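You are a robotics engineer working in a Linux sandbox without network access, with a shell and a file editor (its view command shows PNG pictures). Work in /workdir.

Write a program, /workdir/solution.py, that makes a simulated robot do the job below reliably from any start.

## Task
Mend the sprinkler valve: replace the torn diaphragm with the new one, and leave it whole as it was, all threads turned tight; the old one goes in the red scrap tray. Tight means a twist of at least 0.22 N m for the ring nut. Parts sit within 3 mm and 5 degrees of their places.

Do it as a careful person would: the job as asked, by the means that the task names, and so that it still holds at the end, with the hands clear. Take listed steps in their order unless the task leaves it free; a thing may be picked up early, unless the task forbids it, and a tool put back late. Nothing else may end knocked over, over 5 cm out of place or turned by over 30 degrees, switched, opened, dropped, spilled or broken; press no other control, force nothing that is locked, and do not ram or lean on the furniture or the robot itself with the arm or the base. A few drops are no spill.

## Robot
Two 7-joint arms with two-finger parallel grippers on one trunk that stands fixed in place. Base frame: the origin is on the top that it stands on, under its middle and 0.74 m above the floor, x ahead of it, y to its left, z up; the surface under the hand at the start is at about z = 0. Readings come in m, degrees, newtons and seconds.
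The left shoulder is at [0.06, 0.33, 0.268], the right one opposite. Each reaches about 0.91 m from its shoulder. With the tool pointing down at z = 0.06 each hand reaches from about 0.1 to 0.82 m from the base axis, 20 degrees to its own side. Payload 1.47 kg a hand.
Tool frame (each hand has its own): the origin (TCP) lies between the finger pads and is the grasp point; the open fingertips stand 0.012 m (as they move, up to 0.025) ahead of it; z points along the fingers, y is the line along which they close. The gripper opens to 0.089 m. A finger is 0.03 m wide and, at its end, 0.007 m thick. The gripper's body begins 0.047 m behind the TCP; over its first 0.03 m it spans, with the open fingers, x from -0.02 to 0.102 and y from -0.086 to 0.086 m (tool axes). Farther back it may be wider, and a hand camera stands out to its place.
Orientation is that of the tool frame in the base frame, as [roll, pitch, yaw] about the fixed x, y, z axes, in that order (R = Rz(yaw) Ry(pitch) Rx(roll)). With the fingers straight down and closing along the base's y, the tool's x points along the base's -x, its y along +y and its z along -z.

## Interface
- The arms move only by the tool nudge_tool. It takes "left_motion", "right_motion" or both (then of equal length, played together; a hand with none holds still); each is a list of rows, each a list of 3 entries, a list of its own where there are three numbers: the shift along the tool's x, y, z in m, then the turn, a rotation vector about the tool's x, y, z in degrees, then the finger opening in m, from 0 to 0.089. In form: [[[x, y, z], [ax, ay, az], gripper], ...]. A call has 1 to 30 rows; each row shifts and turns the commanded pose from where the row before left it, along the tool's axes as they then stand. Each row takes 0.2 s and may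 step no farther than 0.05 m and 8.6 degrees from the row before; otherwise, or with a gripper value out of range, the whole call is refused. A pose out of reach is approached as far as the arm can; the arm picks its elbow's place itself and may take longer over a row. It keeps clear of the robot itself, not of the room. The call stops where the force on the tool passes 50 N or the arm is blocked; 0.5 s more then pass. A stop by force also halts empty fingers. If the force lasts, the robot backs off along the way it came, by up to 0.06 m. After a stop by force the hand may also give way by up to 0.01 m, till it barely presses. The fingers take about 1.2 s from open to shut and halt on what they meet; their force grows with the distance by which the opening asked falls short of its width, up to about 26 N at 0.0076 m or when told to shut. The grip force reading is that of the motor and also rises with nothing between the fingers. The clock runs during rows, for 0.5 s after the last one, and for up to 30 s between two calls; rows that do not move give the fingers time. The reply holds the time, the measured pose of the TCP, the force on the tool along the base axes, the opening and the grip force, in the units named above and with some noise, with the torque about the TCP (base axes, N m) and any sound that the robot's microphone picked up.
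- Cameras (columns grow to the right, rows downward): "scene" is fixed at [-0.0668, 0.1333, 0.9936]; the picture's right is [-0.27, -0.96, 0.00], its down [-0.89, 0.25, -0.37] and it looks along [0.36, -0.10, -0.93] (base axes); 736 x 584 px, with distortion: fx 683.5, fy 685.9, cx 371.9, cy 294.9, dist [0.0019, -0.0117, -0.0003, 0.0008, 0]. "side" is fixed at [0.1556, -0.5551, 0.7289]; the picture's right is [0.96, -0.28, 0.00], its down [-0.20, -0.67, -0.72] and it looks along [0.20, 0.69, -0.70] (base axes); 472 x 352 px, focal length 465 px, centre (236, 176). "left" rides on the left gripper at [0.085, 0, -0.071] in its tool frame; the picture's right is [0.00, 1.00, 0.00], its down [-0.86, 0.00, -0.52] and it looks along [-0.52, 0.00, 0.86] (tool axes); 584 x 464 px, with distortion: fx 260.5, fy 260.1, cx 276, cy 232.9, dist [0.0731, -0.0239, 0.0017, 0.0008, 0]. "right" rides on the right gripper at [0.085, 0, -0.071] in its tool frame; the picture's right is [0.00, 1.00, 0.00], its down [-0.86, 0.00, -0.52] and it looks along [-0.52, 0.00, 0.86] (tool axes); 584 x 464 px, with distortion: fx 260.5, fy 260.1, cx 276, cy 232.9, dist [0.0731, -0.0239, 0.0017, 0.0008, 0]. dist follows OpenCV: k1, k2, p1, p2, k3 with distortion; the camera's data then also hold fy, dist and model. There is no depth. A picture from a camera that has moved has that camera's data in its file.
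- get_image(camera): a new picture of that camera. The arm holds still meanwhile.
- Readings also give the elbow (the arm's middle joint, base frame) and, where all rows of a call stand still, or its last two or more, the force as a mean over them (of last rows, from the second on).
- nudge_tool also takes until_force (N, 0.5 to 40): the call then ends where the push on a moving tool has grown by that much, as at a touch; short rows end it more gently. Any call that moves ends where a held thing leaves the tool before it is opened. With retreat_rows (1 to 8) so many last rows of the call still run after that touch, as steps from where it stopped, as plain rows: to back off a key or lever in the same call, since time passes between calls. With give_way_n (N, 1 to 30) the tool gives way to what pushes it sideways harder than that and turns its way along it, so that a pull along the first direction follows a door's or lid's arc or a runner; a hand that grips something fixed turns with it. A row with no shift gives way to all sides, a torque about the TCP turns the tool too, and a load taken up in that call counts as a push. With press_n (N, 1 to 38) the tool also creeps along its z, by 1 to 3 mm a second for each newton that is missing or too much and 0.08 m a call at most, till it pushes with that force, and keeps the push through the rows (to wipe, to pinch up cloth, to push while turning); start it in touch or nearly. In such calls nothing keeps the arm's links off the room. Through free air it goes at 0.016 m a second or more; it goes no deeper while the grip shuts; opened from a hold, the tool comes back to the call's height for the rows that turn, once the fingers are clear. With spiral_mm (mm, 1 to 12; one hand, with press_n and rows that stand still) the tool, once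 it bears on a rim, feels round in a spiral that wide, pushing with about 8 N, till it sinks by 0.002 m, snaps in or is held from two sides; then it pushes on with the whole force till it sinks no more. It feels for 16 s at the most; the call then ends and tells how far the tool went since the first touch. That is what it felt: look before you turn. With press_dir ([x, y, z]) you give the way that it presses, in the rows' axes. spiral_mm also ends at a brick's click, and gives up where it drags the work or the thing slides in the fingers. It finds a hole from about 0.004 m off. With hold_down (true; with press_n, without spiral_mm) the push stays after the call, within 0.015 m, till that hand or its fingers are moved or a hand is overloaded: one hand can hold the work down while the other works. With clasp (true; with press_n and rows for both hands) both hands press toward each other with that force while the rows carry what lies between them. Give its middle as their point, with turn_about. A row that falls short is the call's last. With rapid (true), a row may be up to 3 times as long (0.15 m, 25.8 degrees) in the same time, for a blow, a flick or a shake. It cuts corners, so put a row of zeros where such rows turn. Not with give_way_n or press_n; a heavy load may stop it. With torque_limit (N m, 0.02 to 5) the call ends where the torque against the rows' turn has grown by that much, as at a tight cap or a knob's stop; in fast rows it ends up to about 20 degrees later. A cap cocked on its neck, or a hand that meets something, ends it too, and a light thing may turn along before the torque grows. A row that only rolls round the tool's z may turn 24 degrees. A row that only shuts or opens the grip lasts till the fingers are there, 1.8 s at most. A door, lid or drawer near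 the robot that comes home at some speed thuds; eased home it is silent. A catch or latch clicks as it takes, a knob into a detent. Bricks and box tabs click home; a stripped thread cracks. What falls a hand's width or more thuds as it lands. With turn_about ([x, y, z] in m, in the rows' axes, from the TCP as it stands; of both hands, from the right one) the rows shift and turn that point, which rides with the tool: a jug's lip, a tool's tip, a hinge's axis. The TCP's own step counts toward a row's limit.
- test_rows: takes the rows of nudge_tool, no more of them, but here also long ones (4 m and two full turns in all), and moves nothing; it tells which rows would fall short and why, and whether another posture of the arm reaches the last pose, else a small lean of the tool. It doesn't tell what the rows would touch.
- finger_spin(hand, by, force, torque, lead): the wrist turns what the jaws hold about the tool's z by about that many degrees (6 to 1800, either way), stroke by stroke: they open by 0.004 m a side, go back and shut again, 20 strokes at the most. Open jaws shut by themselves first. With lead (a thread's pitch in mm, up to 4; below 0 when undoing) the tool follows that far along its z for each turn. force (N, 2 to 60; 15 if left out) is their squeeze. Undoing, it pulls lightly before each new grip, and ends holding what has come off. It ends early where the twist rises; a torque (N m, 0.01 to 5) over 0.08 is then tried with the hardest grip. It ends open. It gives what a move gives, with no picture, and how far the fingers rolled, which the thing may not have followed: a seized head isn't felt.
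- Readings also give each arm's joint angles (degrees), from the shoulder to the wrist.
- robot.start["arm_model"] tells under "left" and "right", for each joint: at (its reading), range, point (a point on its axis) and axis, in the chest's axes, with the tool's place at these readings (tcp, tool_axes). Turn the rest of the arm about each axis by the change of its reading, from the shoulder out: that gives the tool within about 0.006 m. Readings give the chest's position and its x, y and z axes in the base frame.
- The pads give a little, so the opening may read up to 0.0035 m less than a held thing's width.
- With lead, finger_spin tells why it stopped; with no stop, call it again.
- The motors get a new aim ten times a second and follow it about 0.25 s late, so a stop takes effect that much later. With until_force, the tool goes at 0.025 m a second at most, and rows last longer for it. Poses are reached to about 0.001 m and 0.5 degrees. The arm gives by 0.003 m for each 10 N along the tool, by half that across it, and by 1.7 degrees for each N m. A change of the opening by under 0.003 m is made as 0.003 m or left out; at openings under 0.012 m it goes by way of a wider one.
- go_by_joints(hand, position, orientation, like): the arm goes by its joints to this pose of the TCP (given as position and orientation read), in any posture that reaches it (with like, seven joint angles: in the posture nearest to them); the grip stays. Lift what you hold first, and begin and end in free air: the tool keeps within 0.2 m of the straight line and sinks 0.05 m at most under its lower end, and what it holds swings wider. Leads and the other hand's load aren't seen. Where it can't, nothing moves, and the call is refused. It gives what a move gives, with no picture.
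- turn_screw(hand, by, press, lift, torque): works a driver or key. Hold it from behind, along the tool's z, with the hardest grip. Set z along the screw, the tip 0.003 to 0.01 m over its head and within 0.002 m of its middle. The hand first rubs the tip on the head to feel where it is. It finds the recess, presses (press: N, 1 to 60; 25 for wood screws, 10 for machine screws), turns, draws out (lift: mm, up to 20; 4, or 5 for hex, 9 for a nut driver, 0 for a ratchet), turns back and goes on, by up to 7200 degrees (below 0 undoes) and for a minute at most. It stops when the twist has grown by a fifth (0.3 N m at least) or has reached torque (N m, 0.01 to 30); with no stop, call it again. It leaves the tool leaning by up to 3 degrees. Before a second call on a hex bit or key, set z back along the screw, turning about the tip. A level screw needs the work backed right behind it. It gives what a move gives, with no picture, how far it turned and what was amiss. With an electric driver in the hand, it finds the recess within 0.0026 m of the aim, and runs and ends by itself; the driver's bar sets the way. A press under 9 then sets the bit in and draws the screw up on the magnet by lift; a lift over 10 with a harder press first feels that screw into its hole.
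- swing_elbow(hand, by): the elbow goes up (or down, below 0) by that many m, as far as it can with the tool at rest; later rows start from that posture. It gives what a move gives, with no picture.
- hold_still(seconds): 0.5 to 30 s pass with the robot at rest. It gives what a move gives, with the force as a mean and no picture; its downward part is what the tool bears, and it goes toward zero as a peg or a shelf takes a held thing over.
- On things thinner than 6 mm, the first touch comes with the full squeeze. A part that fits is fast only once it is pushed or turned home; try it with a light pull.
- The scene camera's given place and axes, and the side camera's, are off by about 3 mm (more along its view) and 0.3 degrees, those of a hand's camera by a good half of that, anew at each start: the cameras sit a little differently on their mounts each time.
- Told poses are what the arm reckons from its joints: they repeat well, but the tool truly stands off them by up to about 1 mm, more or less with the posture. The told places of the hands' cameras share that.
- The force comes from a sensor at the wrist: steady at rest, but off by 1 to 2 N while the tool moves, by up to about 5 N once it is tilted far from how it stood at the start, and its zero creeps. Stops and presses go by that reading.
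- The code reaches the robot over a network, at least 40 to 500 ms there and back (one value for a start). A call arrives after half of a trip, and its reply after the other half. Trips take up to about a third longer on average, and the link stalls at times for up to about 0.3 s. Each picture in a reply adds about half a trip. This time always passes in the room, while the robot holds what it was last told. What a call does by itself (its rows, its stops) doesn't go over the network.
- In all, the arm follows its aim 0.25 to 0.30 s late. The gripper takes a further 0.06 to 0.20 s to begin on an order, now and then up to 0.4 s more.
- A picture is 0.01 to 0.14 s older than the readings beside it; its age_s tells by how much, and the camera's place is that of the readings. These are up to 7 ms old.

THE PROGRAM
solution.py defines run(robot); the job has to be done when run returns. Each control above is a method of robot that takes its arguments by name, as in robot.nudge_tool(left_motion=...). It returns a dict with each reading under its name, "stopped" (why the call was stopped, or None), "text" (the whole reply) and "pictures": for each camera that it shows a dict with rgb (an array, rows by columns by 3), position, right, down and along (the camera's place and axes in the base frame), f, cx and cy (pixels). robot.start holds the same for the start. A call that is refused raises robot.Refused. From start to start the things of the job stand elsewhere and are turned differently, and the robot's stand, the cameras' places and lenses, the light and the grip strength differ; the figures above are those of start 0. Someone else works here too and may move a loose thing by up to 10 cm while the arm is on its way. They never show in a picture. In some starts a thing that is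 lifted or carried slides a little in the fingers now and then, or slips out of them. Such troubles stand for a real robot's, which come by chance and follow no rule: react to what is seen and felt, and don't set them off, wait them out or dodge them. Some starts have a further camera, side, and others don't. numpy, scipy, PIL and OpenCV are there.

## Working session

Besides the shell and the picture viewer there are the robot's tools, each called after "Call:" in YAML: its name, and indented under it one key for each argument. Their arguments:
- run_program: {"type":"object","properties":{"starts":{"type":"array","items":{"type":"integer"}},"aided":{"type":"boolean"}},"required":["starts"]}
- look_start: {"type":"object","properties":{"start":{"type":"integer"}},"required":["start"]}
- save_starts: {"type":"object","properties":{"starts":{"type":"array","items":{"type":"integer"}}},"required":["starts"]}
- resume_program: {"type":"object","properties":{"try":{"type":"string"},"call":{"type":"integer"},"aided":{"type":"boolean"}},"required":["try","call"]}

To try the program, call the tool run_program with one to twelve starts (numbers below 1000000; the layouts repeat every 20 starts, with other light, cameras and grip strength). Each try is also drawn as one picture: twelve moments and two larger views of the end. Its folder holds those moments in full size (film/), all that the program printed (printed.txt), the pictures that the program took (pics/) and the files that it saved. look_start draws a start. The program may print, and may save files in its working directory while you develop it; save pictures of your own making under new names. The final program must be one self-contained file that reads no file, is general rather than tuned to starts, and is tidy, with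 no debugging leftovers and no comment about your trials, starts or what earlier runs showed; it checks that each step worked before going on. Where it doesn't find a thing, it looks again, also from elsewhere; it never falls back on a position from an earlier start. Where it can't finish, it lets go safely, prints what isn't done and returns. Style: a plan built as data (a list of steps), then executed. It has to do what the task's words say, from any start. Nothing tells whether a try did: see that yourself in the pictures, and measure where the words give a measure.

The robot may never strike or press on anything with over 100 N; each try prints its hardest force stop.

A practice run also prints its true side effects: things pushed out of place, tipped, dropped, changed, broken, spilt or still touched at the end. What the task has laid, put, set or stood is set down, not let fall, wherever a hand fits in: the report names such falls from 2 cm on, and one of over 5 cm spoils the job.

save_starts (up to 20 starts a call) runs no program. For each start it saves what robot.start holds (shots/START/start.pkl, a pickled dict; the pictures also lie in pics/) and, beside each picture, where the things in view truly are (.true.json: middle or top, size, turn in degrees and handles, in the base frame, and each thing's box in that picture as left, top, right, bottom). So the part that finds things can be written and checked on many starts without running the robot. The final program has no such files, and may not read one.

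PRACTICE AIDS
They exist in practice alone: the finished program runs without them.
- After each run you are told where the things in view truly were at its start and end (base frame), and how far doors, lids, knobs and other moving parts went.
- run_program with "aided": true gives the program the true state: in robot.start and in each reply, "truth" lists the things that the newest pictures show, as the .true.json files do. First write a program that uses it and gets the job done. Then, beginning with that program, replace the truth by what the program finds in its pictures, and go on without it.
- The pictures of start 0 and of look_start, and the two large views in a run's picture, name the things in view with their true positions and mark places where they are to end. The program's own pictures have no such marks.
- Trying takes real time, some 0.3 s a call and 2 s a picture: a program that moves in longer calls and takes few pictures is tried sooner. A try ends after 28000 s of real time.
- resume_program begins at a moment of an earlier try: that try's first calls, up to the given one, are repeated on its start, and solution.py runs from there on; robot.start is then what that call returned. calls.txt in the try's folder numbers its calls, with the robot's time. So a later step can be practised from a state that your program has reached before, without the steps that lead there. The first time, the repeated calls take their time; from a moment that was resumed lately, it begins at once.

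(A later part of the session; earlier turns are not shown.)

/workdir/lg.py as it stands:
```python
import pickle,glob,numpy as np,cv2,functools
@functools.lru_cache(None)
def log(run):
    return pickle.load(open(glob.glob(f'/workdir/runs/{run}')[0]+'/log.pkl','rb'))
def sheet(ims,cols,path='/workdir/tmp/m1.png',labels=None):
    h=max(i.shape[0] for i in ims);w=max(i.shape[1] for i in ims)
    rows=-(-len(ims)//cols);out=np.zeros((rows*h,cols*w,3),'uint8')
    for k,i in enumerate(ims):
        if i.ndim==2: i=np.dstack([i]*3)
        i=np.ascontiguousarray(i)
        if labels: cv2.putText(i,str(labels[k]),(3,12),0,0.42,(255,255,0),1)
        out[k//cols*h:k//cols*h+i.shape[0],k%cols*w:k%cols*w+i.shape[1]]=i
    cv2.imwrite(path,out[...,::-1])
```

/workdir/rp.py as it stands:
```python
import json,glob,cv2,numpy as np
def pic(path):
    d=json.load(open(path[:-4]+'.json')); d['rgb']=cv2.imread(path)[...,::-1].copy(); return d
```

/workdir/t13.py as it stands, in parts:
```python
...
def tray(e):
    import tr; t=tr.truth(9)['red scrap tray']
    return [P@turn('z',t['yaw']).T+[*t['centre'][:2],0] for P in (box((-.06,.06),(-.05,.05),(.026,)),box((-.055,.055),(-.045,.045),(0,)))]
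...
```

```bash
cd /workdir
sed -n "/STEP ('insert', 'bonnet')/,\$p" runs/017_start0/trace.txt | grep -v "test " | sed -E "s/\[\('iaphragm'.*\('e bonnet'/[('bonnet'/; s/, \('iaphragm.*//; s/stopped in row ([0-9]+).*/STOP \1/; s/j4,7 //" | cut -c1-170 | head -150
```

```text
STEP ('insert', 'bonnet') call 146 t 262.2
      #148 t265 l 8r  p[0.4404, -0.1327, 0.1457] w0.0416 F[0.4, -0.6, 0.0] Tz0.01 [91, -107]  
      #149 t266 l 2r  p[0.4403, -0.1315, 0.1132] w0.0420 F[0.5, -0.8, 0.0] Tz0.01 [93, -108]  
    approach ('left', [0.4408, -0.1318, 0.063], -149, -99, 0)
      #150 pic left [('bonnet', [0.44, -0.132, 0.032], 0), ('ring nut', [0.332, -0.104, 0.01], 0), ('rap tray', [0.201, 0.051, 0.013], 0)]
    search green [('0.90', [0.441, -0.132, 0.0], [0.0, 0.0, 1.0])]
    spot ('bonnet', True, [0.4409, -0.132, 0.0])
      #151 t270 l 14r {'until_force': 6} p[0.4397, -0.1325, 0.0617] w0.0416 F[0.1, 0.0, 0.5] Tz0.00 [95, -110]  
      #152 pic left [('bonnet', [0.44, -0.132, 0.032], 0), ('ring nut', [0.332, -0.104, 0.01], 0), ('rap tray', [0.201, 0.051, 0.013], 0)]
    fit Q0.92 [0.4405, -0.1322, 0.0] shift [-0.5, -0.2, 0.0]
      #154 t272 l 6r {'torque_limit': 1.0} p[0.4411, -0.1317, 0.0627] w0.0420 F[0.2, -0.4, 0.2] Tz0.00 [94, -28]  
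      #155 t274 l 1r  p[0.4407, -0.1318, 0.0626] w0.0235 F[0.2, -0.5, 0.1] Tz-0.01 [94, -28]  
      #156 t275 l 1r  p[0.4407, -0.1318, 0.0626] w0.0416 F[0.2, -0.5, 0.0] Tz0.00 [94, -28]  
      #157 t277 l 6r {'torque_limit': 1.0} p[0.4409, -0.1321, 0.0631] w0.0416 F[0.4, -0.5, 0.3] Tz0.00 [95, -110]  
      #158 t278 l 1r  p[0.4412, -0.1318, 0.0629] w0.0235 F[0.4, -0.5, 0.4] Tz0.01 [95, -110]  
      #159 t280 l 6r  p[0.4406, -0.1321, 0.093] w0.0235 F[0.5, -0.6, -0.8] Tz0.00 [94, -109]  
      #161 t282 l 5r  p[0.4412, -0.1323, 0.1845] w0.0235 F[0.3, -0.6, -0.6] Tz-0.01 [87, -106]  
      #162 t284 l 8r  p[0.3691, 0.0339, 0.1846] w0.0000 F[0.5, -0.2, 0.1] Tz0.00 [130, -103] STOP 6
insert bonnet: it slipped out of the fingers; trying again
      #164 t285 l 3r  p[0.3685, 0.034, 0.2406] w0.0000 F[0.1, -0.9, 0.4] Tz0.00 [124, -102]  
      #165 t288 l 1r  p[0.3689, 0.0329, 0.2403] w0.0889 F[0.2, -0.6, 0.0] Tz0.00 [124, -102]  
      #166 t288 l 1r  p[0.3689, 0.0329, 0.2403] w0.0889 F[0.3, -0.6, -0.1] Tz0.00 [124, -102]  
    approach ('left', [0.3685, 0.0332, 0.24], -149, -106, 0.0)
      #167 pic left [('bonnet', [0.4, -0.038, 0.032], 0), ('ring nut', [0.332, -0.104, 0.01], 0)
    search green [('0.84', [0.401, -0.039, 0.0], [0.0, 0.0, 1.0])]
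    spot ('bonnet', True, [0.4011, -0.0385, 0.0])
      #169 t291 l 5r  p[0.4019, -0.038, 0.1129] w0.0416 F[0.3, -0.7, 0.0] Tz0.01 [119, -109]  
      #170 t292 l 1r  p[0.4011, -0.0391, 0.1133] w0.0416 F[0.7, -0.5, 0.2] Tz0.00 [119, -109]  
    approach ('left', [0.4011, -0.0385, 0.063], -149, -102, 0)
      #171 pic left [('bonnet', [0.4, -0.038, 0.032], 0), ('ring nut', [0.332, -0.104, 0.01], 0), ('rap tray', [0.201, 0.051, 0.013], 0)]
    search green [('0.87', [0.401, -0.038, 0.0], [0.0, 0.0, 1.0])]
    spot ('bonnet', True, [0.4009, -0.0381, 0.0])
      #172 t295 l 14r {'until_force': 6} p[0.4004, -0.0383, 0.0622] w0.0416 F[0.7, -0.5, 0.0] Tz0.00 [121, -112]  
      #173 pic left [('bonnet', [0.4, -0.038, 0.032], 0), ('ring nut', [0.332, -0.104, 0.01], 0), ('rap tray', [0.201, 0.051, 0.013], 0)]
    fit Q0.91 [0.4009, -0.0382, 0.0] shift [-0.0, -0.0, 0.0]
      #175 t298 l 6r {'torque_limit': 1.0} p[0.4009, -0.0377, 0.0631] w0.0416 F[0.4, -0.4, 0.5] Tz-0.01 [120, -30]  
      #176 t299 l 1r  p[0.4006, -0.038, 0.063] w0.0235 F[0.5, -0.4, 0.4] Tz-0.01 [120, -30]  
      #177 t301 l 1r  p[0.4006, -0.038, 0.0629] w0.0416 F[0.5, -0.3, 0.3] Tz-0.01 [120, -30]  
      #178 t303 l 6r {'torque_limit': 1.0} p[0.4005, -0.0381, 0.0626] w0.0416 F[0.1, -0.1, 0.1] Tz0.00 [121, -112]  
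      #179 t304 l 1r  p[0.4008, -0.0382, 0.063] w0.0235 F[0.2, -0.4, 0.2] Tz0.00 [121, -112]  
      #180 t306 l 6r  p[0.4006, -0.0381, 0.0924] w0.0235 F[0.5, 0.1, -1.0] Tz-0.01 [120, -110]  
      #182 t308 l 5r  p[0.4009, -0.0381, 0.1851] w0.0235 F[0.5, 0.0, -0.6] Tz-0.01 [114, -105]  
      #183 t310 l 5r  p[0.3307, 0.1201, 0.1843] w0.0235 F[0.8, -0.4, -0.8] Tz0.00 [146, -101]  
      #184 t311 l 1r  p[0.3308, 0.12, 0.1789] w0.0235 F[0.1, -0.5, -0.2] Tz0.01 [146, -101]  
    approach ('left', [0.3306, 0.1202, 0.138], -149, -112, 0.0)
      #185 t316 l 24r {'until_force': 4} p[0.3312, 0.1201, 0.1377] w0.0235 F[-0.1, -0.2, 1.2] Tz0.00 [150, -102] STOP 24
    lower ('gap -0.3', 'xy err', [0.6, -0.1], 'foot', [0.4, 0.0, 63.0])
      #186 t318 l 1r  p[0.3312, 0.1201, 0.1376] w0.0416 F[0.1, -0.4, 0.7] Tz0.00 [150, -102]  
      #187 t319 l 3r  p[0.3301, 0.1205, 0.183] w0.0416 F[0.7, -0.5, 0.2] Tz0.00 [146, -101]  
STEP ('screw_on', 'ring nut') call 187 t 319.1
      #189 t326 l 28r  p[0.3348, -0.103, 0.1496] w0.0748 F[0.3, -0.3, 0.3] Tz-0.01 [114, 130]  
      #190 t327 l 3r  p[0.3346, -0.1027, 0.0763] w0.0748 F[0.6, -0.2, 0.5] Tz0.00 [118, 129]  
    approach ('left', [0.3336, -0.1028, 0.0263], 75, 132, 0)
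      #191 pic left [('bonnet', [0.331, 0.12, 0.107], 0), ('ring nut', [0.332, -0.104, 0.01], 0), ('rap tray', [0.201, 0.051, 0.013], 0)]
    search grey [('0.74', [0.334, -0.103, 0.0], [0.0, 0.0, 1.0])]
    spot ('ring nut', True, [0.3338, -0.1033, 0.0])
      #192 t331 l 14r {'until_force': 6} p[0.3344, -0.1034, 0.0267] w0.0748 F[0.6, -0.3, 0.3] Tz0.00 [118, 128]  
      #193 pic left [('bonnet', [0.331, 0.12, 0.107], 0), ('ring nut', [0.332, -0.104, 0.01], 0), ('rap tray', [0.201, 0.051, 0.013], 0)]
    fit Q0.62 [0.3337, -0.1028, 0.0] shift [-0.1, 0.6, 0.0]
      #195 t333 l 6r {'torque_limit': 1.0} p[0.3334, -0.1036, 0.0266] w0.0748 F[0.4, -0.8, 0.5] Tz0.00 [119, 47]  
      #196 t335 l 1r  p[0.3342, -0.1036, 0.0268] w0.0587 F[0.8, -0.1, 0.6] Tz0.00 [119, 47]  
      #197 t336 l 1r  p[0.3342, -0.1036, 0.0268] w0.0752 F[0.7, -0.3, 0.4] Tz0.00 [119, 47]  
      #198 t338 l 6r {'torque_limit': 1.0} p[0.3347, -0.1033, 0.0266] w0.0752 F[0.4, -0.1, 0.6] Tz0.00 [118, 128]  
      #199 t340 l 1r  p[0.3345, -0.1033, 0.0266] w0.0587 F[0.4, -0.2, 0.6] Tz0.00 [118, 128]  
      #200 t342 l 6r  p[0.3341, -0.1038, 0.0566] w0.0587 F[0.4, -0.5, 0.0] Tz-0.01 [118, 129]  
      #202 t345 l 7r  p[0.3339, -0.1026, 0.1834] w0.0587 F[0.6, -0.1, -0.1] Tz0.00 [112, 131]  
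      #203 t351 l 28r  p[0.3292, 0.1201, 0.1835] w0.0587 F[0.4, -0.2, 0.0] Tz-0.01 [146, -99]  
      #204 t352 l 1r  p[0.3295, 0.1198, 0.1767] w0.0587 F[0.2, -0.3, -0.1] Tz0.00 [147, -100]  
    approach ('left', [0.3299, 0.1198, 0.1066], -149, -112, 0.0)
      #205 t359 l 30r {'until_force': 4} p[0.3305, 0.1195, 0.1193] w0.0587 F[0.7, -0.6, 0.2] Tz0.00 [151, -102]  
      #206 t360 l 9r {'until_force': 4} p[0.3299, 0.1198, 0.1109] w0.0587 F[0.5, -0.4, 1.0] Tz-0.01 [152, -103] STOP 6
      #207 t362 l 6r {'until_force': 4} p[0.3299, 0.1198, 0.1109] w0.0587 F[0.6, -0.3, 1.0] Tz0.01 [152, -103] STOP 4
    lower ('gap 4.3', 'xy err', [0.0, 0.0], 'foot', [-0.4, -0.0, 26.6])
      #208 t364 l 8r  p[0.33, 0.1202, 0.1472] w0.0587 F[0.5, -0.2, 0.1] Tz-0.01 [149, -101]  
      #210 t365 l 2r  p[0.3302, 0.1199, 0.1841] w0.0587 F[0.5, -0.2, 0.4] Tz0.00 [146, -101]  
      #211 t368 l 7r  p[0.3313, -0.1044, 0.1847] w0.0587 F[0.3, -0.3, 0.2] Tz0.00 [111, -95]  
      #212 t370 l 6r  p[0.3317, -0.1041, 0.0462] w0.0587 F[0.6, 0.0, 0.1] Tz-0.01 [118, -99]  
    approach ('left', [0.3316, -0.1042, 0.0266], -149, -92, 0.0)
      #213 t372 l 13r {'until_force': 4} p[0.3323, -0.1042, 0.0312] w0.0587 F[0.8, -0.1, 0.7] Tz-0.01 [118, -101] STOP 12
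      #214 t374 l 6r {'until_force': 4} p[0.3323, -0.1044, 0.0312] w0.0587 F[0.6, 0.0, 1.0] Tz-0.01 [118, -101] STOP 4
    lower ('gap 4.6', 'xy err', [0.7, -0.2], 'foot', [-0.4, -0.0, 26.6])
      #215 t375 l 1r  p[0.3323, -0.1043, 0.0312] w0.0748 F[0.7, -0.2, 0.4] Tz-0.01 [118, -101]  
      #216 t377 l 3r  p[0.3321, -0.1045, 0.0761] w0.0748 F[0.5, -0.1, -0.2] Tz-0.01 [118, -99]  
      #217 pic left [('bonnet', [0.331, 0.12, 0.107], 0), ('ring nut', [0.332, -0.104, 0.01], 0), ('rap tray', [0.201, 0.051, 0.013], 0)]
    search grey [('0.78', [0.332, -0.105, 0.0], [0.0, 0.0, 1.0])]
    spot ('ring nut', True, [0.3325, -0.1048, 0.0])
screw on ring nut: it did not sink into its seat; trying again
      #219 t378 l 1r  p[0.3325, -0.1053, 0.0759] w0.0748 F[0.5, 0.0, 0.2] Tz0.00 [118, -99]  
      #220 t379 l 1r  p[0.3325, -0.1052, 0.0759] w0.0748 F[0.5, -0.1, 0.2] Tz-0.01 [118, -99]  
    approach ('left', [0.3325, -0.1048, 0.0263], -149, -92, 0)
      #221 pic left [('bonnet', [0.331, 0.12, 0.107], 0), ('ring nut', [0.332, -0.104, 0.01], 0), ('rap tray', [0.201, 0.051, 0.013], 0)]
    search grey [('0.78', [0.332, -0.105, 0.0], [0.0, 0.0, 1.0])]
    spot ('ring nut', True, [0.3324, -0.1048, 0.0])
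      #222 t383 l 14r {'until_force': 6} p[0.3324, -0.1044, 0.027] w0.0748 F[0.3, -0.5, 0.6] Tz0.00 [118, -101]  
      #223 pic left [('bonnet', [0.331, 0.12, 0.107], 0), ('ring nut', [0.332, -0.104, 0.01], 0), ('rap tray', [0.201, 0.051, 0.013], 0)]
    fit Q0.64 [0.332, -0.105, 0.0] shift [-0.4, -0.3, 0.0]
      #225 t385 l 6r {'torque_limit': 1.0} p[0.3328, -0.1044, 0.0265] w0.0748 F[0.7, -0.3, 0.3] Tz-0.01 [118, -21]  
      #226 t387 l 1r  p[0.3325, -0.1046, 0.0267] w0.0587 F[0.6, -0.4, 0.5] Tz-0.01 [118, -21]  
      #227 t388 l 1r  p[0.3325, -0.1046, 0.0267] w0.0752 F[0.6, -0.3, 0.3] Tz-0.01 [118, -21]  
      #228 t390 l 6r {'torque_limit': 1.0} p[0.3312, -0.1051, 0.0262] w0.0752 F[0.5, -0.3, 0.1] Tz0.00 [118, -100]  
      #229 t392 l 1r  p[0.3318, -0.1047, 0.0262] w0.0587 F[0.3, -0.2, 0.2] Tz0.00 [118, -100]  
      #230 t394 l 6r  p[0.3319, -0.1047, 0.0568] w0.0587 F[0.6, 0.1, -0.3] Tz-0.01 [118, -99]  
      #232 t397 l 7r  p[0.3324, -0.1042, 0.1844] w0.0587 F[0.4, -0.3, -0.1] Tz-0.01 [112, -95]  
      #233 t399 l 7r  p[0.329, 0.1202, 0.1837] w0.0587 F[0.2, -0.4, 0.0] Tz0.00 [146, -100]  
      #234 t400 l 1r  p[0.3294, 0.1195, 0.1784] w0.0587 F[0.5, -0.4, -0.1] Tz0.00 [146, -100]  
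    approach ('left', [0.3298, 0.1197, 0.1062], -149, -112, 0.0)
      #235 t407 l 30r {'until_force': 4} p[0.3299, 0.1198, 0.1198] w0.0587 F[0.4, -0.2, 0.1] Tz-0.01 [152, -102]  
      #236 t409 l 9r {'until_force': 4} p[0.3294, 0.1196, 0.1112] w0.0587 F[0.4, -0.3, 0.5] Tz0.00 [152, -103] STOP 7
      #237 t410 l 6r {'until_force': 4} p[0.3294, 0.1196, 0.1112] w0.0587 F[0.4, -0.2, 0.3] Tz0.00 [152, -103] STOP 4
    lower ('gap 5.0', 'xy err', [-0.4, -0.1], 'foot', [-0.5, -0.0, 26.2])
      #238 t412 l 8r  p[0.3296, 0.1198, 0.1462] w0.0587 F[0.5, -0.1, 0.0] Tz0.00 [150, -102]  
      #240 t414 l 2r  p[0.3295, 0.1201, 0.1843] w0.0587 F[0.6, -0.7, -0.1] Tz0.00 [146, -101]  
      #241 t416 l 7r  p[0.3322, -0.1049, 0.1836] w0.0587 F[-0.1, -0.1, 0.0] Tz0.00 [111, -94]  
      #242 t418 l 6r  p[0.3327, -0.1039, 0.0464] w0.0587 F[0.6, -0.1, -0.2] Tz0.00 [119, -99]  
    approach ('left', [0.3316, -0.1043, 0.0262], -149, -92, 0.0)
      #243 t421 l 14r {'until_force': 4} p[0.3321, -0.1049, 0.0317] w0.0587 F[0.3, 0.0, 0.8] Tz0.00 [119, -100] STOP 12
      #244 t422 l 6r {'until_force': 4} p[0.3323, -0.105, 0.0317] w0.0587 F[0.1, -0.2, 0.8] Tz0.00 [119, -99] STOP 4
    lower ('gap 5.5', 'xy err', [0.7, -0.7], 'foot', [-0.5, -0.0, 26.2])
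      #245 t424 l 1r  p[0.3315, -0.1037, 0.0317] w0.0748 F[0.4, -0.2, 0.4] Tz0.00 [119, -99]  
      #246 t425 l 4r  p[0.3322, -0.104, 0.0764] w0.0748 F[0.4, 0.0, -0.1] Tz-0.01 [118, -97]  
      #247 pic left [('bonnet', [0.331, 0.12, 0.107], 0), ('ring nut', [0.332, -0.104, 0.01], 0), ('rap tray', [0.201, 0.051, 0.013], 0)]
    search grey [('0.78', [0.333, -0.105, 0.0], [0.0, 0.0, 1.0])]
    spot ('ring nut', True, [0.3326, -0.1051, 0.0])
screw on ring nut: it did not sink into its seat; trying again
      #249 t426 l 1r  p[0.3329, -0.1057, 0.0767] w0.0748 F[0.1, -0.1, 0.1] Tz-0.01 [118, -98]  
      #250 t427 l 1r  p[0.3329, -0.1055, 0.0765] w0.0748 F[0.1, -0.1, 0.1] Tz0.00 [118, -98]  
    approach ('left', [0.3326, -0.1051, 0.0263], -149, -92, 0)
      #251 pic left [('bonnet', [0.331, 0.12, 0.107], 0), ('ring nut', [0.332, -0.104, 0.01], 0), ('rap tray', [0.201, 0.051, 0.013], 0)]
    search grey [('0.79', [0.333, -0.105, 0.0], [0.0, 0.0, 1.0])]
    spot ('ring nut', True, [0.333, -0.1051, 0.0])
      #252 t431 l 14r {'until_force': 6} p[0.3326, -0.1046, 0.0254] w0.0748 F[0.4, -0.4, -0.2] Tz-0.01 [118, -99]  
      #253 pic left [('bonnet', [0.331, 0.12, 0.107], 0), ('ring nut', [0.332, -0.104, 0.01], 0), ('rap tray', [0.201, 0.051, 0.013], 0)]
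    fit Q0.62 [0.3322, -0.1054, 0.0] shift [-0.8, -0.3, 0.0]
      #255 t434 l 6r {'torque_limit': 1.0} p[0.3332, -0.1049, 0.0259] w0.0748 F[0.4, -0.4, 0.1] Tz-0.01 [117, -19]  
      #256 t436 l 1r  p[0.3328, -0.1051, 0.0255] w0.0587 F[0.3, -0.2, 0.7] Tz0.00 [118, -19]  
      #257 t437 l 1r  p[0.3328, -0.1051, 0.0254] w0.0752 F[0.4, -0.2, 0.3] Tz-0.01 [118, -19]  
      #258 t439 l 6r {'torque_limit': 1.0} p[0.3327, -0.1049, 0.0258] w0.0748 F[0.3, 0.1, 0.0] Tz0.00 [119, -99]  
      #259 t441 l 1r  p[0.3329, -0.1048, 0.0262] w0.0587 F[0.2, 0.0, 0.3] Tz-0.01 [119, -99]  
      #260 t443 l 6r  p[0.3327, -0.1049, 0.056] w0.0587 F[0.5, -0.2, -0.2] Tz-0.01 [118, -98]  
      #262 t445 l 7r  p[0.3325, -0.1053, 0.183] w0.0587 F[0.3, 0.0, -0.2] Tz-0.01 [111, -94]  
      #263 t447 l 7r  p[0.33, 0.1206, 0.1831] w0.0587 F[0.3, -0.1, -0.3] Tz-0.01 [146, -102]  
      #264 t448 l 1r  p[0.3313, 0.1199, 0.178] w0.0587 F[0.6, 0.2, 0.0] Tz0.00 [146, -102]  
    approach ('left', [0.3305, 0.1201, 0.1062], -149, -112, 0.0)
      #265 t455 l 30r {'until_force': 4} p[0.3305, 0.1198, 0.1194] w0.0587 F[0.5, -0.1, -0.2] Tz-0.01 [152, -103]  
      #266 t457 l 9r {'until_force': 4} p[0.3306, 0.1203, 0.1111] w0.0587 F[2.6, -1.0, -2.3] Tz-0.01 [152, -104] STOP 6
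      #267 t457 l 6r {'until_force': 4} p[0.3305, 0.1203, 0.1111] w0.0587 F[2.5, -0.8, -2.5] Tz-0.01 [152, -104] STOP 1
    lower ('gap 4.9', 'xy err', [0.0, 0.2], 'foot', [0.2, -0.0, 26.2])
      #268 t460 l 8r  p[0.3303, 0.1202, 0.1463] w0.0587 F[-0.1, -0.2, -0.3] Tz-0.01 [150, -103]  
      #270 t461 l 2r  p[0.3302, 0.1208, 0.1839] w0.0587 F[0.1, -0.2, -0.2] Tz-0.01 [146, -102]  
      #271 t463 l 7r  p[0.3324, -0.104, 0.1832] w0.0587 F[0.1, 0.7, -0.5] Tz-0.01 [112, -94]  
```

```bash
cd /workdir && cat > tt.sh <<'E'
#!/bin/sh
# tt.sh RUN 'from-regex' nlines : short trace
sed -n "/$2/,\$p" runs/$1/trace.txt | sed -E "s/\('rap tray[^)]*\)//; s/stopped in row ([0-9]+).*/STOP \1/; s/j4,7 //; s/\{'until_force': ([0-9]+)\}/uf\1/; s/\{'torque_limit': ([0-9.]+)\}/tl\1/; s/^ +/ /; s/, \[0.0, 0.0, 1.0\]//g; s/, /,/g" | cut -c1-${4:-170} | head -$3
E
chmod +x tt.sh; ./tt.sh 017_start7 "STEP ('set_aside', 'bonnet')" 75; ls runs/017_start7/pics | grep png | tr '\n' ' '; echo; ./tt.sh 017_start10 "STEP ('insert', 'new" 45
```

```text
STEP ('set_aside','bonnet') call 75 t 149.0
 #77 t151 l 6r  p[0.2601,-0.128,0.1806] w0.0748 F[0.2,-0.1,-0.2] Tz-0.02 [115,11]  
 #78 t155 l 16r  p[0.2299,0.1704,0.181] w0.0422 F[0.2,-0.2,-0.1] Tz-0.03 [164,-134]  
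 #79 t156 l 1r  p[0.2303,0.1697,0.1751] w0.0422 F[0.2,-0.1,-0.1] Tz-0.01 [164,-134]  
 approach ('left',[0.23,0.1702,0.138],-179,-136,0.0)
 #80 t159 l 13r uf6 p[0.23,0.1697,0.1383] w0.0422 F[0.0,0.1,0.0] Tz0.00 [169,-134]  
 #81 t161 l 1r  p[0.2301,0.1697,0.1385] w0.0241 F[0.0,0.1,0.2] Tz0.00 [169,-134]  
 #82 t163 l 6r  p[0.2307,0.1698,0.1689] w0.0241 F[0.2,0.0,-0.8] Tz-0.01 [165,-134]  
 #84 t164 l 1r  p[0.2309,0.1698,0.186] w0.0241 F[0.1,0.1,-1.3] Tz-0.01 [163,-134]  
 #85 t166 l 11r  p[0.3275,0.3656,0.1854] w0.0000 F[0.0,0.1,-0.2] Tz-0.02 [157,-129] STOP 7
set aside bonnet: it slipped out of the fingers; trying again
 #87 t167 l 3r  p[0.3272,0.3656,0.2407] w0.0000 F[0.0,-0.1,-0.3] Tz-0.02 [150,-129]  
 #88 t168 l 2r  p[0.3277,0.3653,0.241] w0.0425 F[0.2,0.0,-0.1] Tz-0.01 [150,-122]  
 #89 t169 l 1r  p[0.3277,0.3653,0.2409] w0.0887 F[0.2,0.1,0.0] Tz-0.02 [150,-122]  
 approach ('left',[0.3272,0.3655,0.24],-127,-135,0.0)
 #90 pic left [('iaphragm',[0.245,-0.023,0.014],0),('e bonnet',[0.459,0.283,0.021],103),('ring nut',[0.261,-0.128,0.01],0)]
 search green []
 spot ('bonnet',False,[0.3272,0.3655,0.0])
 #92 t173 l 15r  p[0.3278,0.3654,0.2397] w0.0887 F[0.2,0.0,-0.1] Tz-0.01 [150,-19]  
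 #93 t174 l 1r  p[0.3268,0.3651,0.2408] w0.0887 F[0.0,-0.1,0.1] Tz-0.02 [150,-19]  
 approach ('left',[0.3272,0.3655,0.24],-7,-15,0.0)
 #94 pic left [('iaphragm',[0.245,-0.023,0.014],0),('e spring',[0.23,0.17,0.087],0),('e bonnet',[0.459,0.283,0.021],103),('ring nut',[0.261,-0.128,0.01],0),('iaphragm',[0
 search green []
 spot ('bonnet',False,[0.3272,0.3655,0.0])
 #96 t178 l 15r  p[0.3268,0.3651,0.2397] w0.0887 F[0.1,0.0,0.0] Tz-0.01 [149,83]  
 #97 t179 l 1r  p[0.3269,0.3651,0.2398] w0.0887 F[0.1,-0.1,0.0] Tz-0.01 [149,83]  
 approach ('left',[0.3272,0.3655,0.24],113,105,0.0)
 #98 pic left [('iaphragm',[0.245,-0.023,0.014],0),('e spring',[0.23,0.17,0.087],0),('e bonnet',[0.459,0.283,0.021],103),('ring nut',[0.261,-0.128,0.01],0),('iaphragm',[0
 search green [('0.27',[0.488,0.272,0.0])]
 spot ('bonnet',False,[0.3272,0.3655,0.0])
 #100 t181 l 7r  p[0.3273,0.3658,0.3611] w0.0887 F[0.1,0.1,0.0] Tz-0.01 [129,84]  
 #101 t183 l 4r  p[0.4481,0.3655,0.3601] w0.0887 F[0.1,0.3,-0.3] Tz-0.02 [112,95]  
 #102 t184 l 1r  p[0.4473,0.3654,0.3598] w0.0887 F[0.1,0.1,-0.3] Tz-0.01 [112,95]  
 approach ('left',[0.4472,0.3655,0.36],113,107,0.0)
 #103 pic left [('iaphragm',[0.245,-0.023,0.014],0),('e spring',[0.23,0.17,0.087],0),('e bonnet',[0.459,0.283,0.021],103),('ring nut',[0.261,-0.128,0.01],0),('iaphragm',[
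 search green [('0.20',[0.497,0.285,0.0])]
 spot ('bonnet',False,[0.3272,0.3655,0.0])
 #105 t190 l 27r  p[0.2668,0.469,0.3598] w0.0887 F[0.1,0.0,0.0] Tz0.00 [131,-119]  
 #106 t191 l 1r  p[0.2671,0.469,0.3601] w0.0887 F[0.0,-0.1,0.0] Tz-0.01 [131,-119]  
 approach ('left',[0.2672,0.4694,0.36],-101,-135,0.0)
 #107 pic left [('iaphragm',[0.245,-0.023,0.014],0),('e bonnet',[0.459,0.283,0.021],103),('ring nut',[0.261,-0.128,0.01],0)]
 search green []
 spot ('bonnet',False,[0.3272,0.3655,0.0])
 #109 t195 l 15r  p[0.2673,0.2618,0.3596] w0.0887 F[0.1,0.1,-0.1] Tz0.00 [133,0]  
 #110 t196 l 1r  p[0.2674,0.2622,0.3606] w0.0887 F[0.1,0.1,-0.1] Tz-0.01 [132,0]  
 approach ('left',[0.2672,0.2616,0.36],19,37,0.0)
 #111 pic left [('iaphragm',[0.245,-0.023,0.014],0),('e spring',[0.23,0.17,0.087],0),('e bonnet',[0.459,0.283,0.021],103),('ring nut',[0.261,-0.128,0.01],0),('iaphragm',[
 search green []
 spot ('bonnet',False,[0.3272,0.3655,0.0])
 #112 t198 l 7r  p[0.28,0.5004,0.3996] w0.0887 F[0.1,0.1,0.0] Tz-0.02 [120,22]  
 #113 pic scene [('iaphragm',[0.245,-0.023,0.014],0),('e spring',[0.23,0.17,0.087],0),('e bonnet',[0.459,0.283,0.021],103),('ring nut',[0.261,-0.128,0.01],0),('iaphragm',
 search green []
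 spot ('bonnet',False,[0.3272,0.3655,0.0])
 #114 t200 l 1r  p[0.2801,0.4999,0.3995] w0.0887 F[0.1,0.1,0.0] Tz-0.02 [120,22]  
Stopped at 'set aside bonnet': it is nowhere to be seen.
Not done: set aside bonnet,set aside spring,scrap torn diaphragm,insert new diaphragm,insert spring,insert bonnet,screw on ring nut,withdraw.
000_left.png 000_right.png 000_scene.png 000_side.png 004_scene.png 010_left.png 015_left.png 097_left.png 114_left.png 119_left.png 123_left.png 129_left.png 133_left.png 138_left.png 140_scene.png 
STEP ('insert','new diaphragm') call 105 t 229.5
 #107 t232 r 4r  p[0.0991,-0.0536,0.0872] w0.0260 F[-0.3,0.2,0.1] Tz-0.02 [168,65]  
 #108 t233 r 1r  p[0.0995,-0.0537,0.0872] w0.0260 F[-0.4,0.2,0.2] Tz-0.02 [168,65]  
 approach ('right',[0.0998,-0.0533,0.0374],-41,-123,20)
 #109 pic right [('iaphragm',[0.089,-0.048,0.014],0),('e bonnet',[0.103,0.133,0.032],0),('ring nut',[0.34,-0.158,0.01],0),]
 search blue [('0.92',[0.09,-0.048,0.0])]
 spot ('new diaphragm',True,[0.0904,-0.0482,0.0])
 #110 t237 r 14r uf6 p[0.0971,-0.0537,0.038] w0.0260 F[-0.2,0.0,0.2] Tz-0.02 [168,58]  
 #111 pic right [('iaphragm',[0.089,-0.048,0.014],0),('e bonnet',[0.103,0.133,0.032],0),('ring nut',[0.34,-0.158,0.01],0),('iaphragm',[0.202,-0.104,0.018],0),]
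 fit Q0.58 [0.091,-0.0492,0.0] shift [0.6,-1.0,0.0]
 #112 t240 r 1r  p[0.0971,-0.0539,0.0379] w0.0084 F[-0.2,0.0,0.2] Tz-0.01 [168,58]  
 #113 t242 r 6r  p[0.0967,-0.0539,0.0669] w0.0084 F[0.1,0.1,0.0] Tz-0.01 [169,64]  
 #115 t243 r 2r  p[0.097,-0.0537,0.0901] w0.0084 F[-0.3,-0.1,0.0] Tz-0.03 [168,68]  
 #116 t246 r 11r  p[0.4476,-0.1965,0.0898] w0.0080 F[-0.2,-0.5,0.2] Tz-0.05 [129,43]  
 #117 t248 r 2r  p[0.4466,-0.1971,0.0583] w0.0080 F[0.2,0.0,-0.1] Tz0.00 [130,42]  
 approach ('right',[0.4466,-0.1978,0.0379],-41,-60,20.0)
 #118 t249 r 14r uf4 p[0.4465,-0.197,0.0537] w0.0000 F[-0.2,-0.2,0.2] Tz-0.03 [130,41] STOP 4
insert new diaphragm: it slipped out of the fingers; trying again
 #120 t252 r 10r  p[0.4457,-0.1973,0.2405] w0.0000 F[-0.1,-0.1,-0.1] Tz-0.03 [118,46]  
 #121 t254 r 3r  p[0.4399,-0.1906,0.2397] w0.0673 F[-0.2,0.3,0.1] Tz-0.02 [129,56]  
 #122 t255 r 1r  p[0.44,-0.1908,0.2397] w0.0887 F[-0.4,0.2,-0.1] Tz-0.01 [129,56]  
 approach ('right',[0.44,-0.1911,0.24],-41,-61,0.0)
 #123 pic right [('iaphragm',[0.44,-0.19,0.014],0),('e spring',[0.256,-0.008,0.013],0),('e bonnet',[0.103,0.133,0.032],0),('ring nut',[0.34,-0.158,0.01],0),('iaphragm',[0
 search blue [('1.00',[0.441,-0.191,0.0])]
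 spot ('new diaphragm',True,[0.4407,-0.1913,0.0])
 #125 t258 r 5r  p[0.4396,-0.191,0.0889] w0.0260 F[0.1,0.3,0.0] Tz-0.02 [141,62]  
 #126 t259 r 1r  p[0.4406,-0.1911,0.0894] w0.0260 F[-0.2,0.6,-0.1] Tz-0.02 [141,62]  
 approach ('right',[0.4407,-0.1913,0.0389],-41,-61,0)
 #127 pic right [('iaphragm',[0.44,-0.19,0.014],0),('e spring',[0.256,-0.008,0.013],0),('e bonnet',[0.103,0.133,0.032],0),('ring nut',[0.34,-0.158,0.01],0),]
 search blue [('0.90',[0.441,-0.192,0.0])]
 spot ('new diaphragm',True,[0.4406,-0.1917,0.0])
 #128 t263 r 14r uf6 p[0.4406,-0.1921,0.0387] w0.0260 F[0.1,-0.2,0.1] Tz-0.01 [142,66]  
 #129 pic right [('iaphragm',[0.44,-0.19,0.014],0),('e bonnet',[0.103,0.133,0.032],0),('ring nut',[0.34,-0.158,0.01],0),]
 fit Q0.64 [0.441,-0.1924,0.0] shift [0.3,-0.7,0.0]
 #131 t266 r 6r tl1.0 p[0.4402,-0.1921,0.0387] w0.0260 F[-0.1,0.5,0.1] Tz-0.02 [142,-19]  
 #132 t267 r 1r  p[0.4403,-0.1922,0.0385] w0.0084 F[-0.3,0.3,0.1] Tz-0.02 [142,-19]  
 #133 t269 r 1r  p[0.4403,-0.1922,0.0385] w0.0260 F[-0.4,0.3,0.1] Tz-0.02 [142,-19]  
 #134 t271 r 6r tl1.0 p[0.4407,-0.191,0.039] w0.0260 F[0.1,0.5,0.0] Tz-0.02 [142,67]  
 #135 t273 r 1r  p[0.4407,-0.1914,0.0387] w0.0080 F[-0.1,0.3,0.2] Tz-0.01 [143,67]  
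 #136 t275 r 6r  p[0.4405,-0.1917,0.0686] w0.0080 F[-0.2,0.3,0.0] Tz-0.01 [142,63]  
 #138 t277 r 4r  p[0.4404,-0.1918,0.146] w0.0080 F[-0.2,0.1,0.2] Tz-0.02 [138,58]  
 #139 t280 r 12r  p[0.2314,0.171,0.1445] w0.0080 F[-0.1,-0.2,-0.1] Tz-0.01 [110,126]  
 #140 t281 r 1r  p[0.2314,0.1699,0.1359] w0.0080 F[-0.2,0.2,0.0] Tz-0.01 [111,126]  
 approach ('right',[0.2306,0.1701,0.1087],-41,-112,0.0)
 #141 t285 r 17r uf4 p[0.2303,0.1705,0.1083] w0.0080 F[-0.5,0.0,0.3] Tz-0.01 [112,128] STOP 17
```

```bash
cd /workdir && python3 - <<'E'
from rp import pic
from lg import sheet
import cv2
ims=[pic(f'runs/017_start7/pics/{n}.png')['rgb'] for n in ('114_left','119_left','123_left','129_left','138_left','140_scene')]
sheet([cv2.resize(i,(584,464)) for i in ims],3)
E
```

```text
(no output)
```

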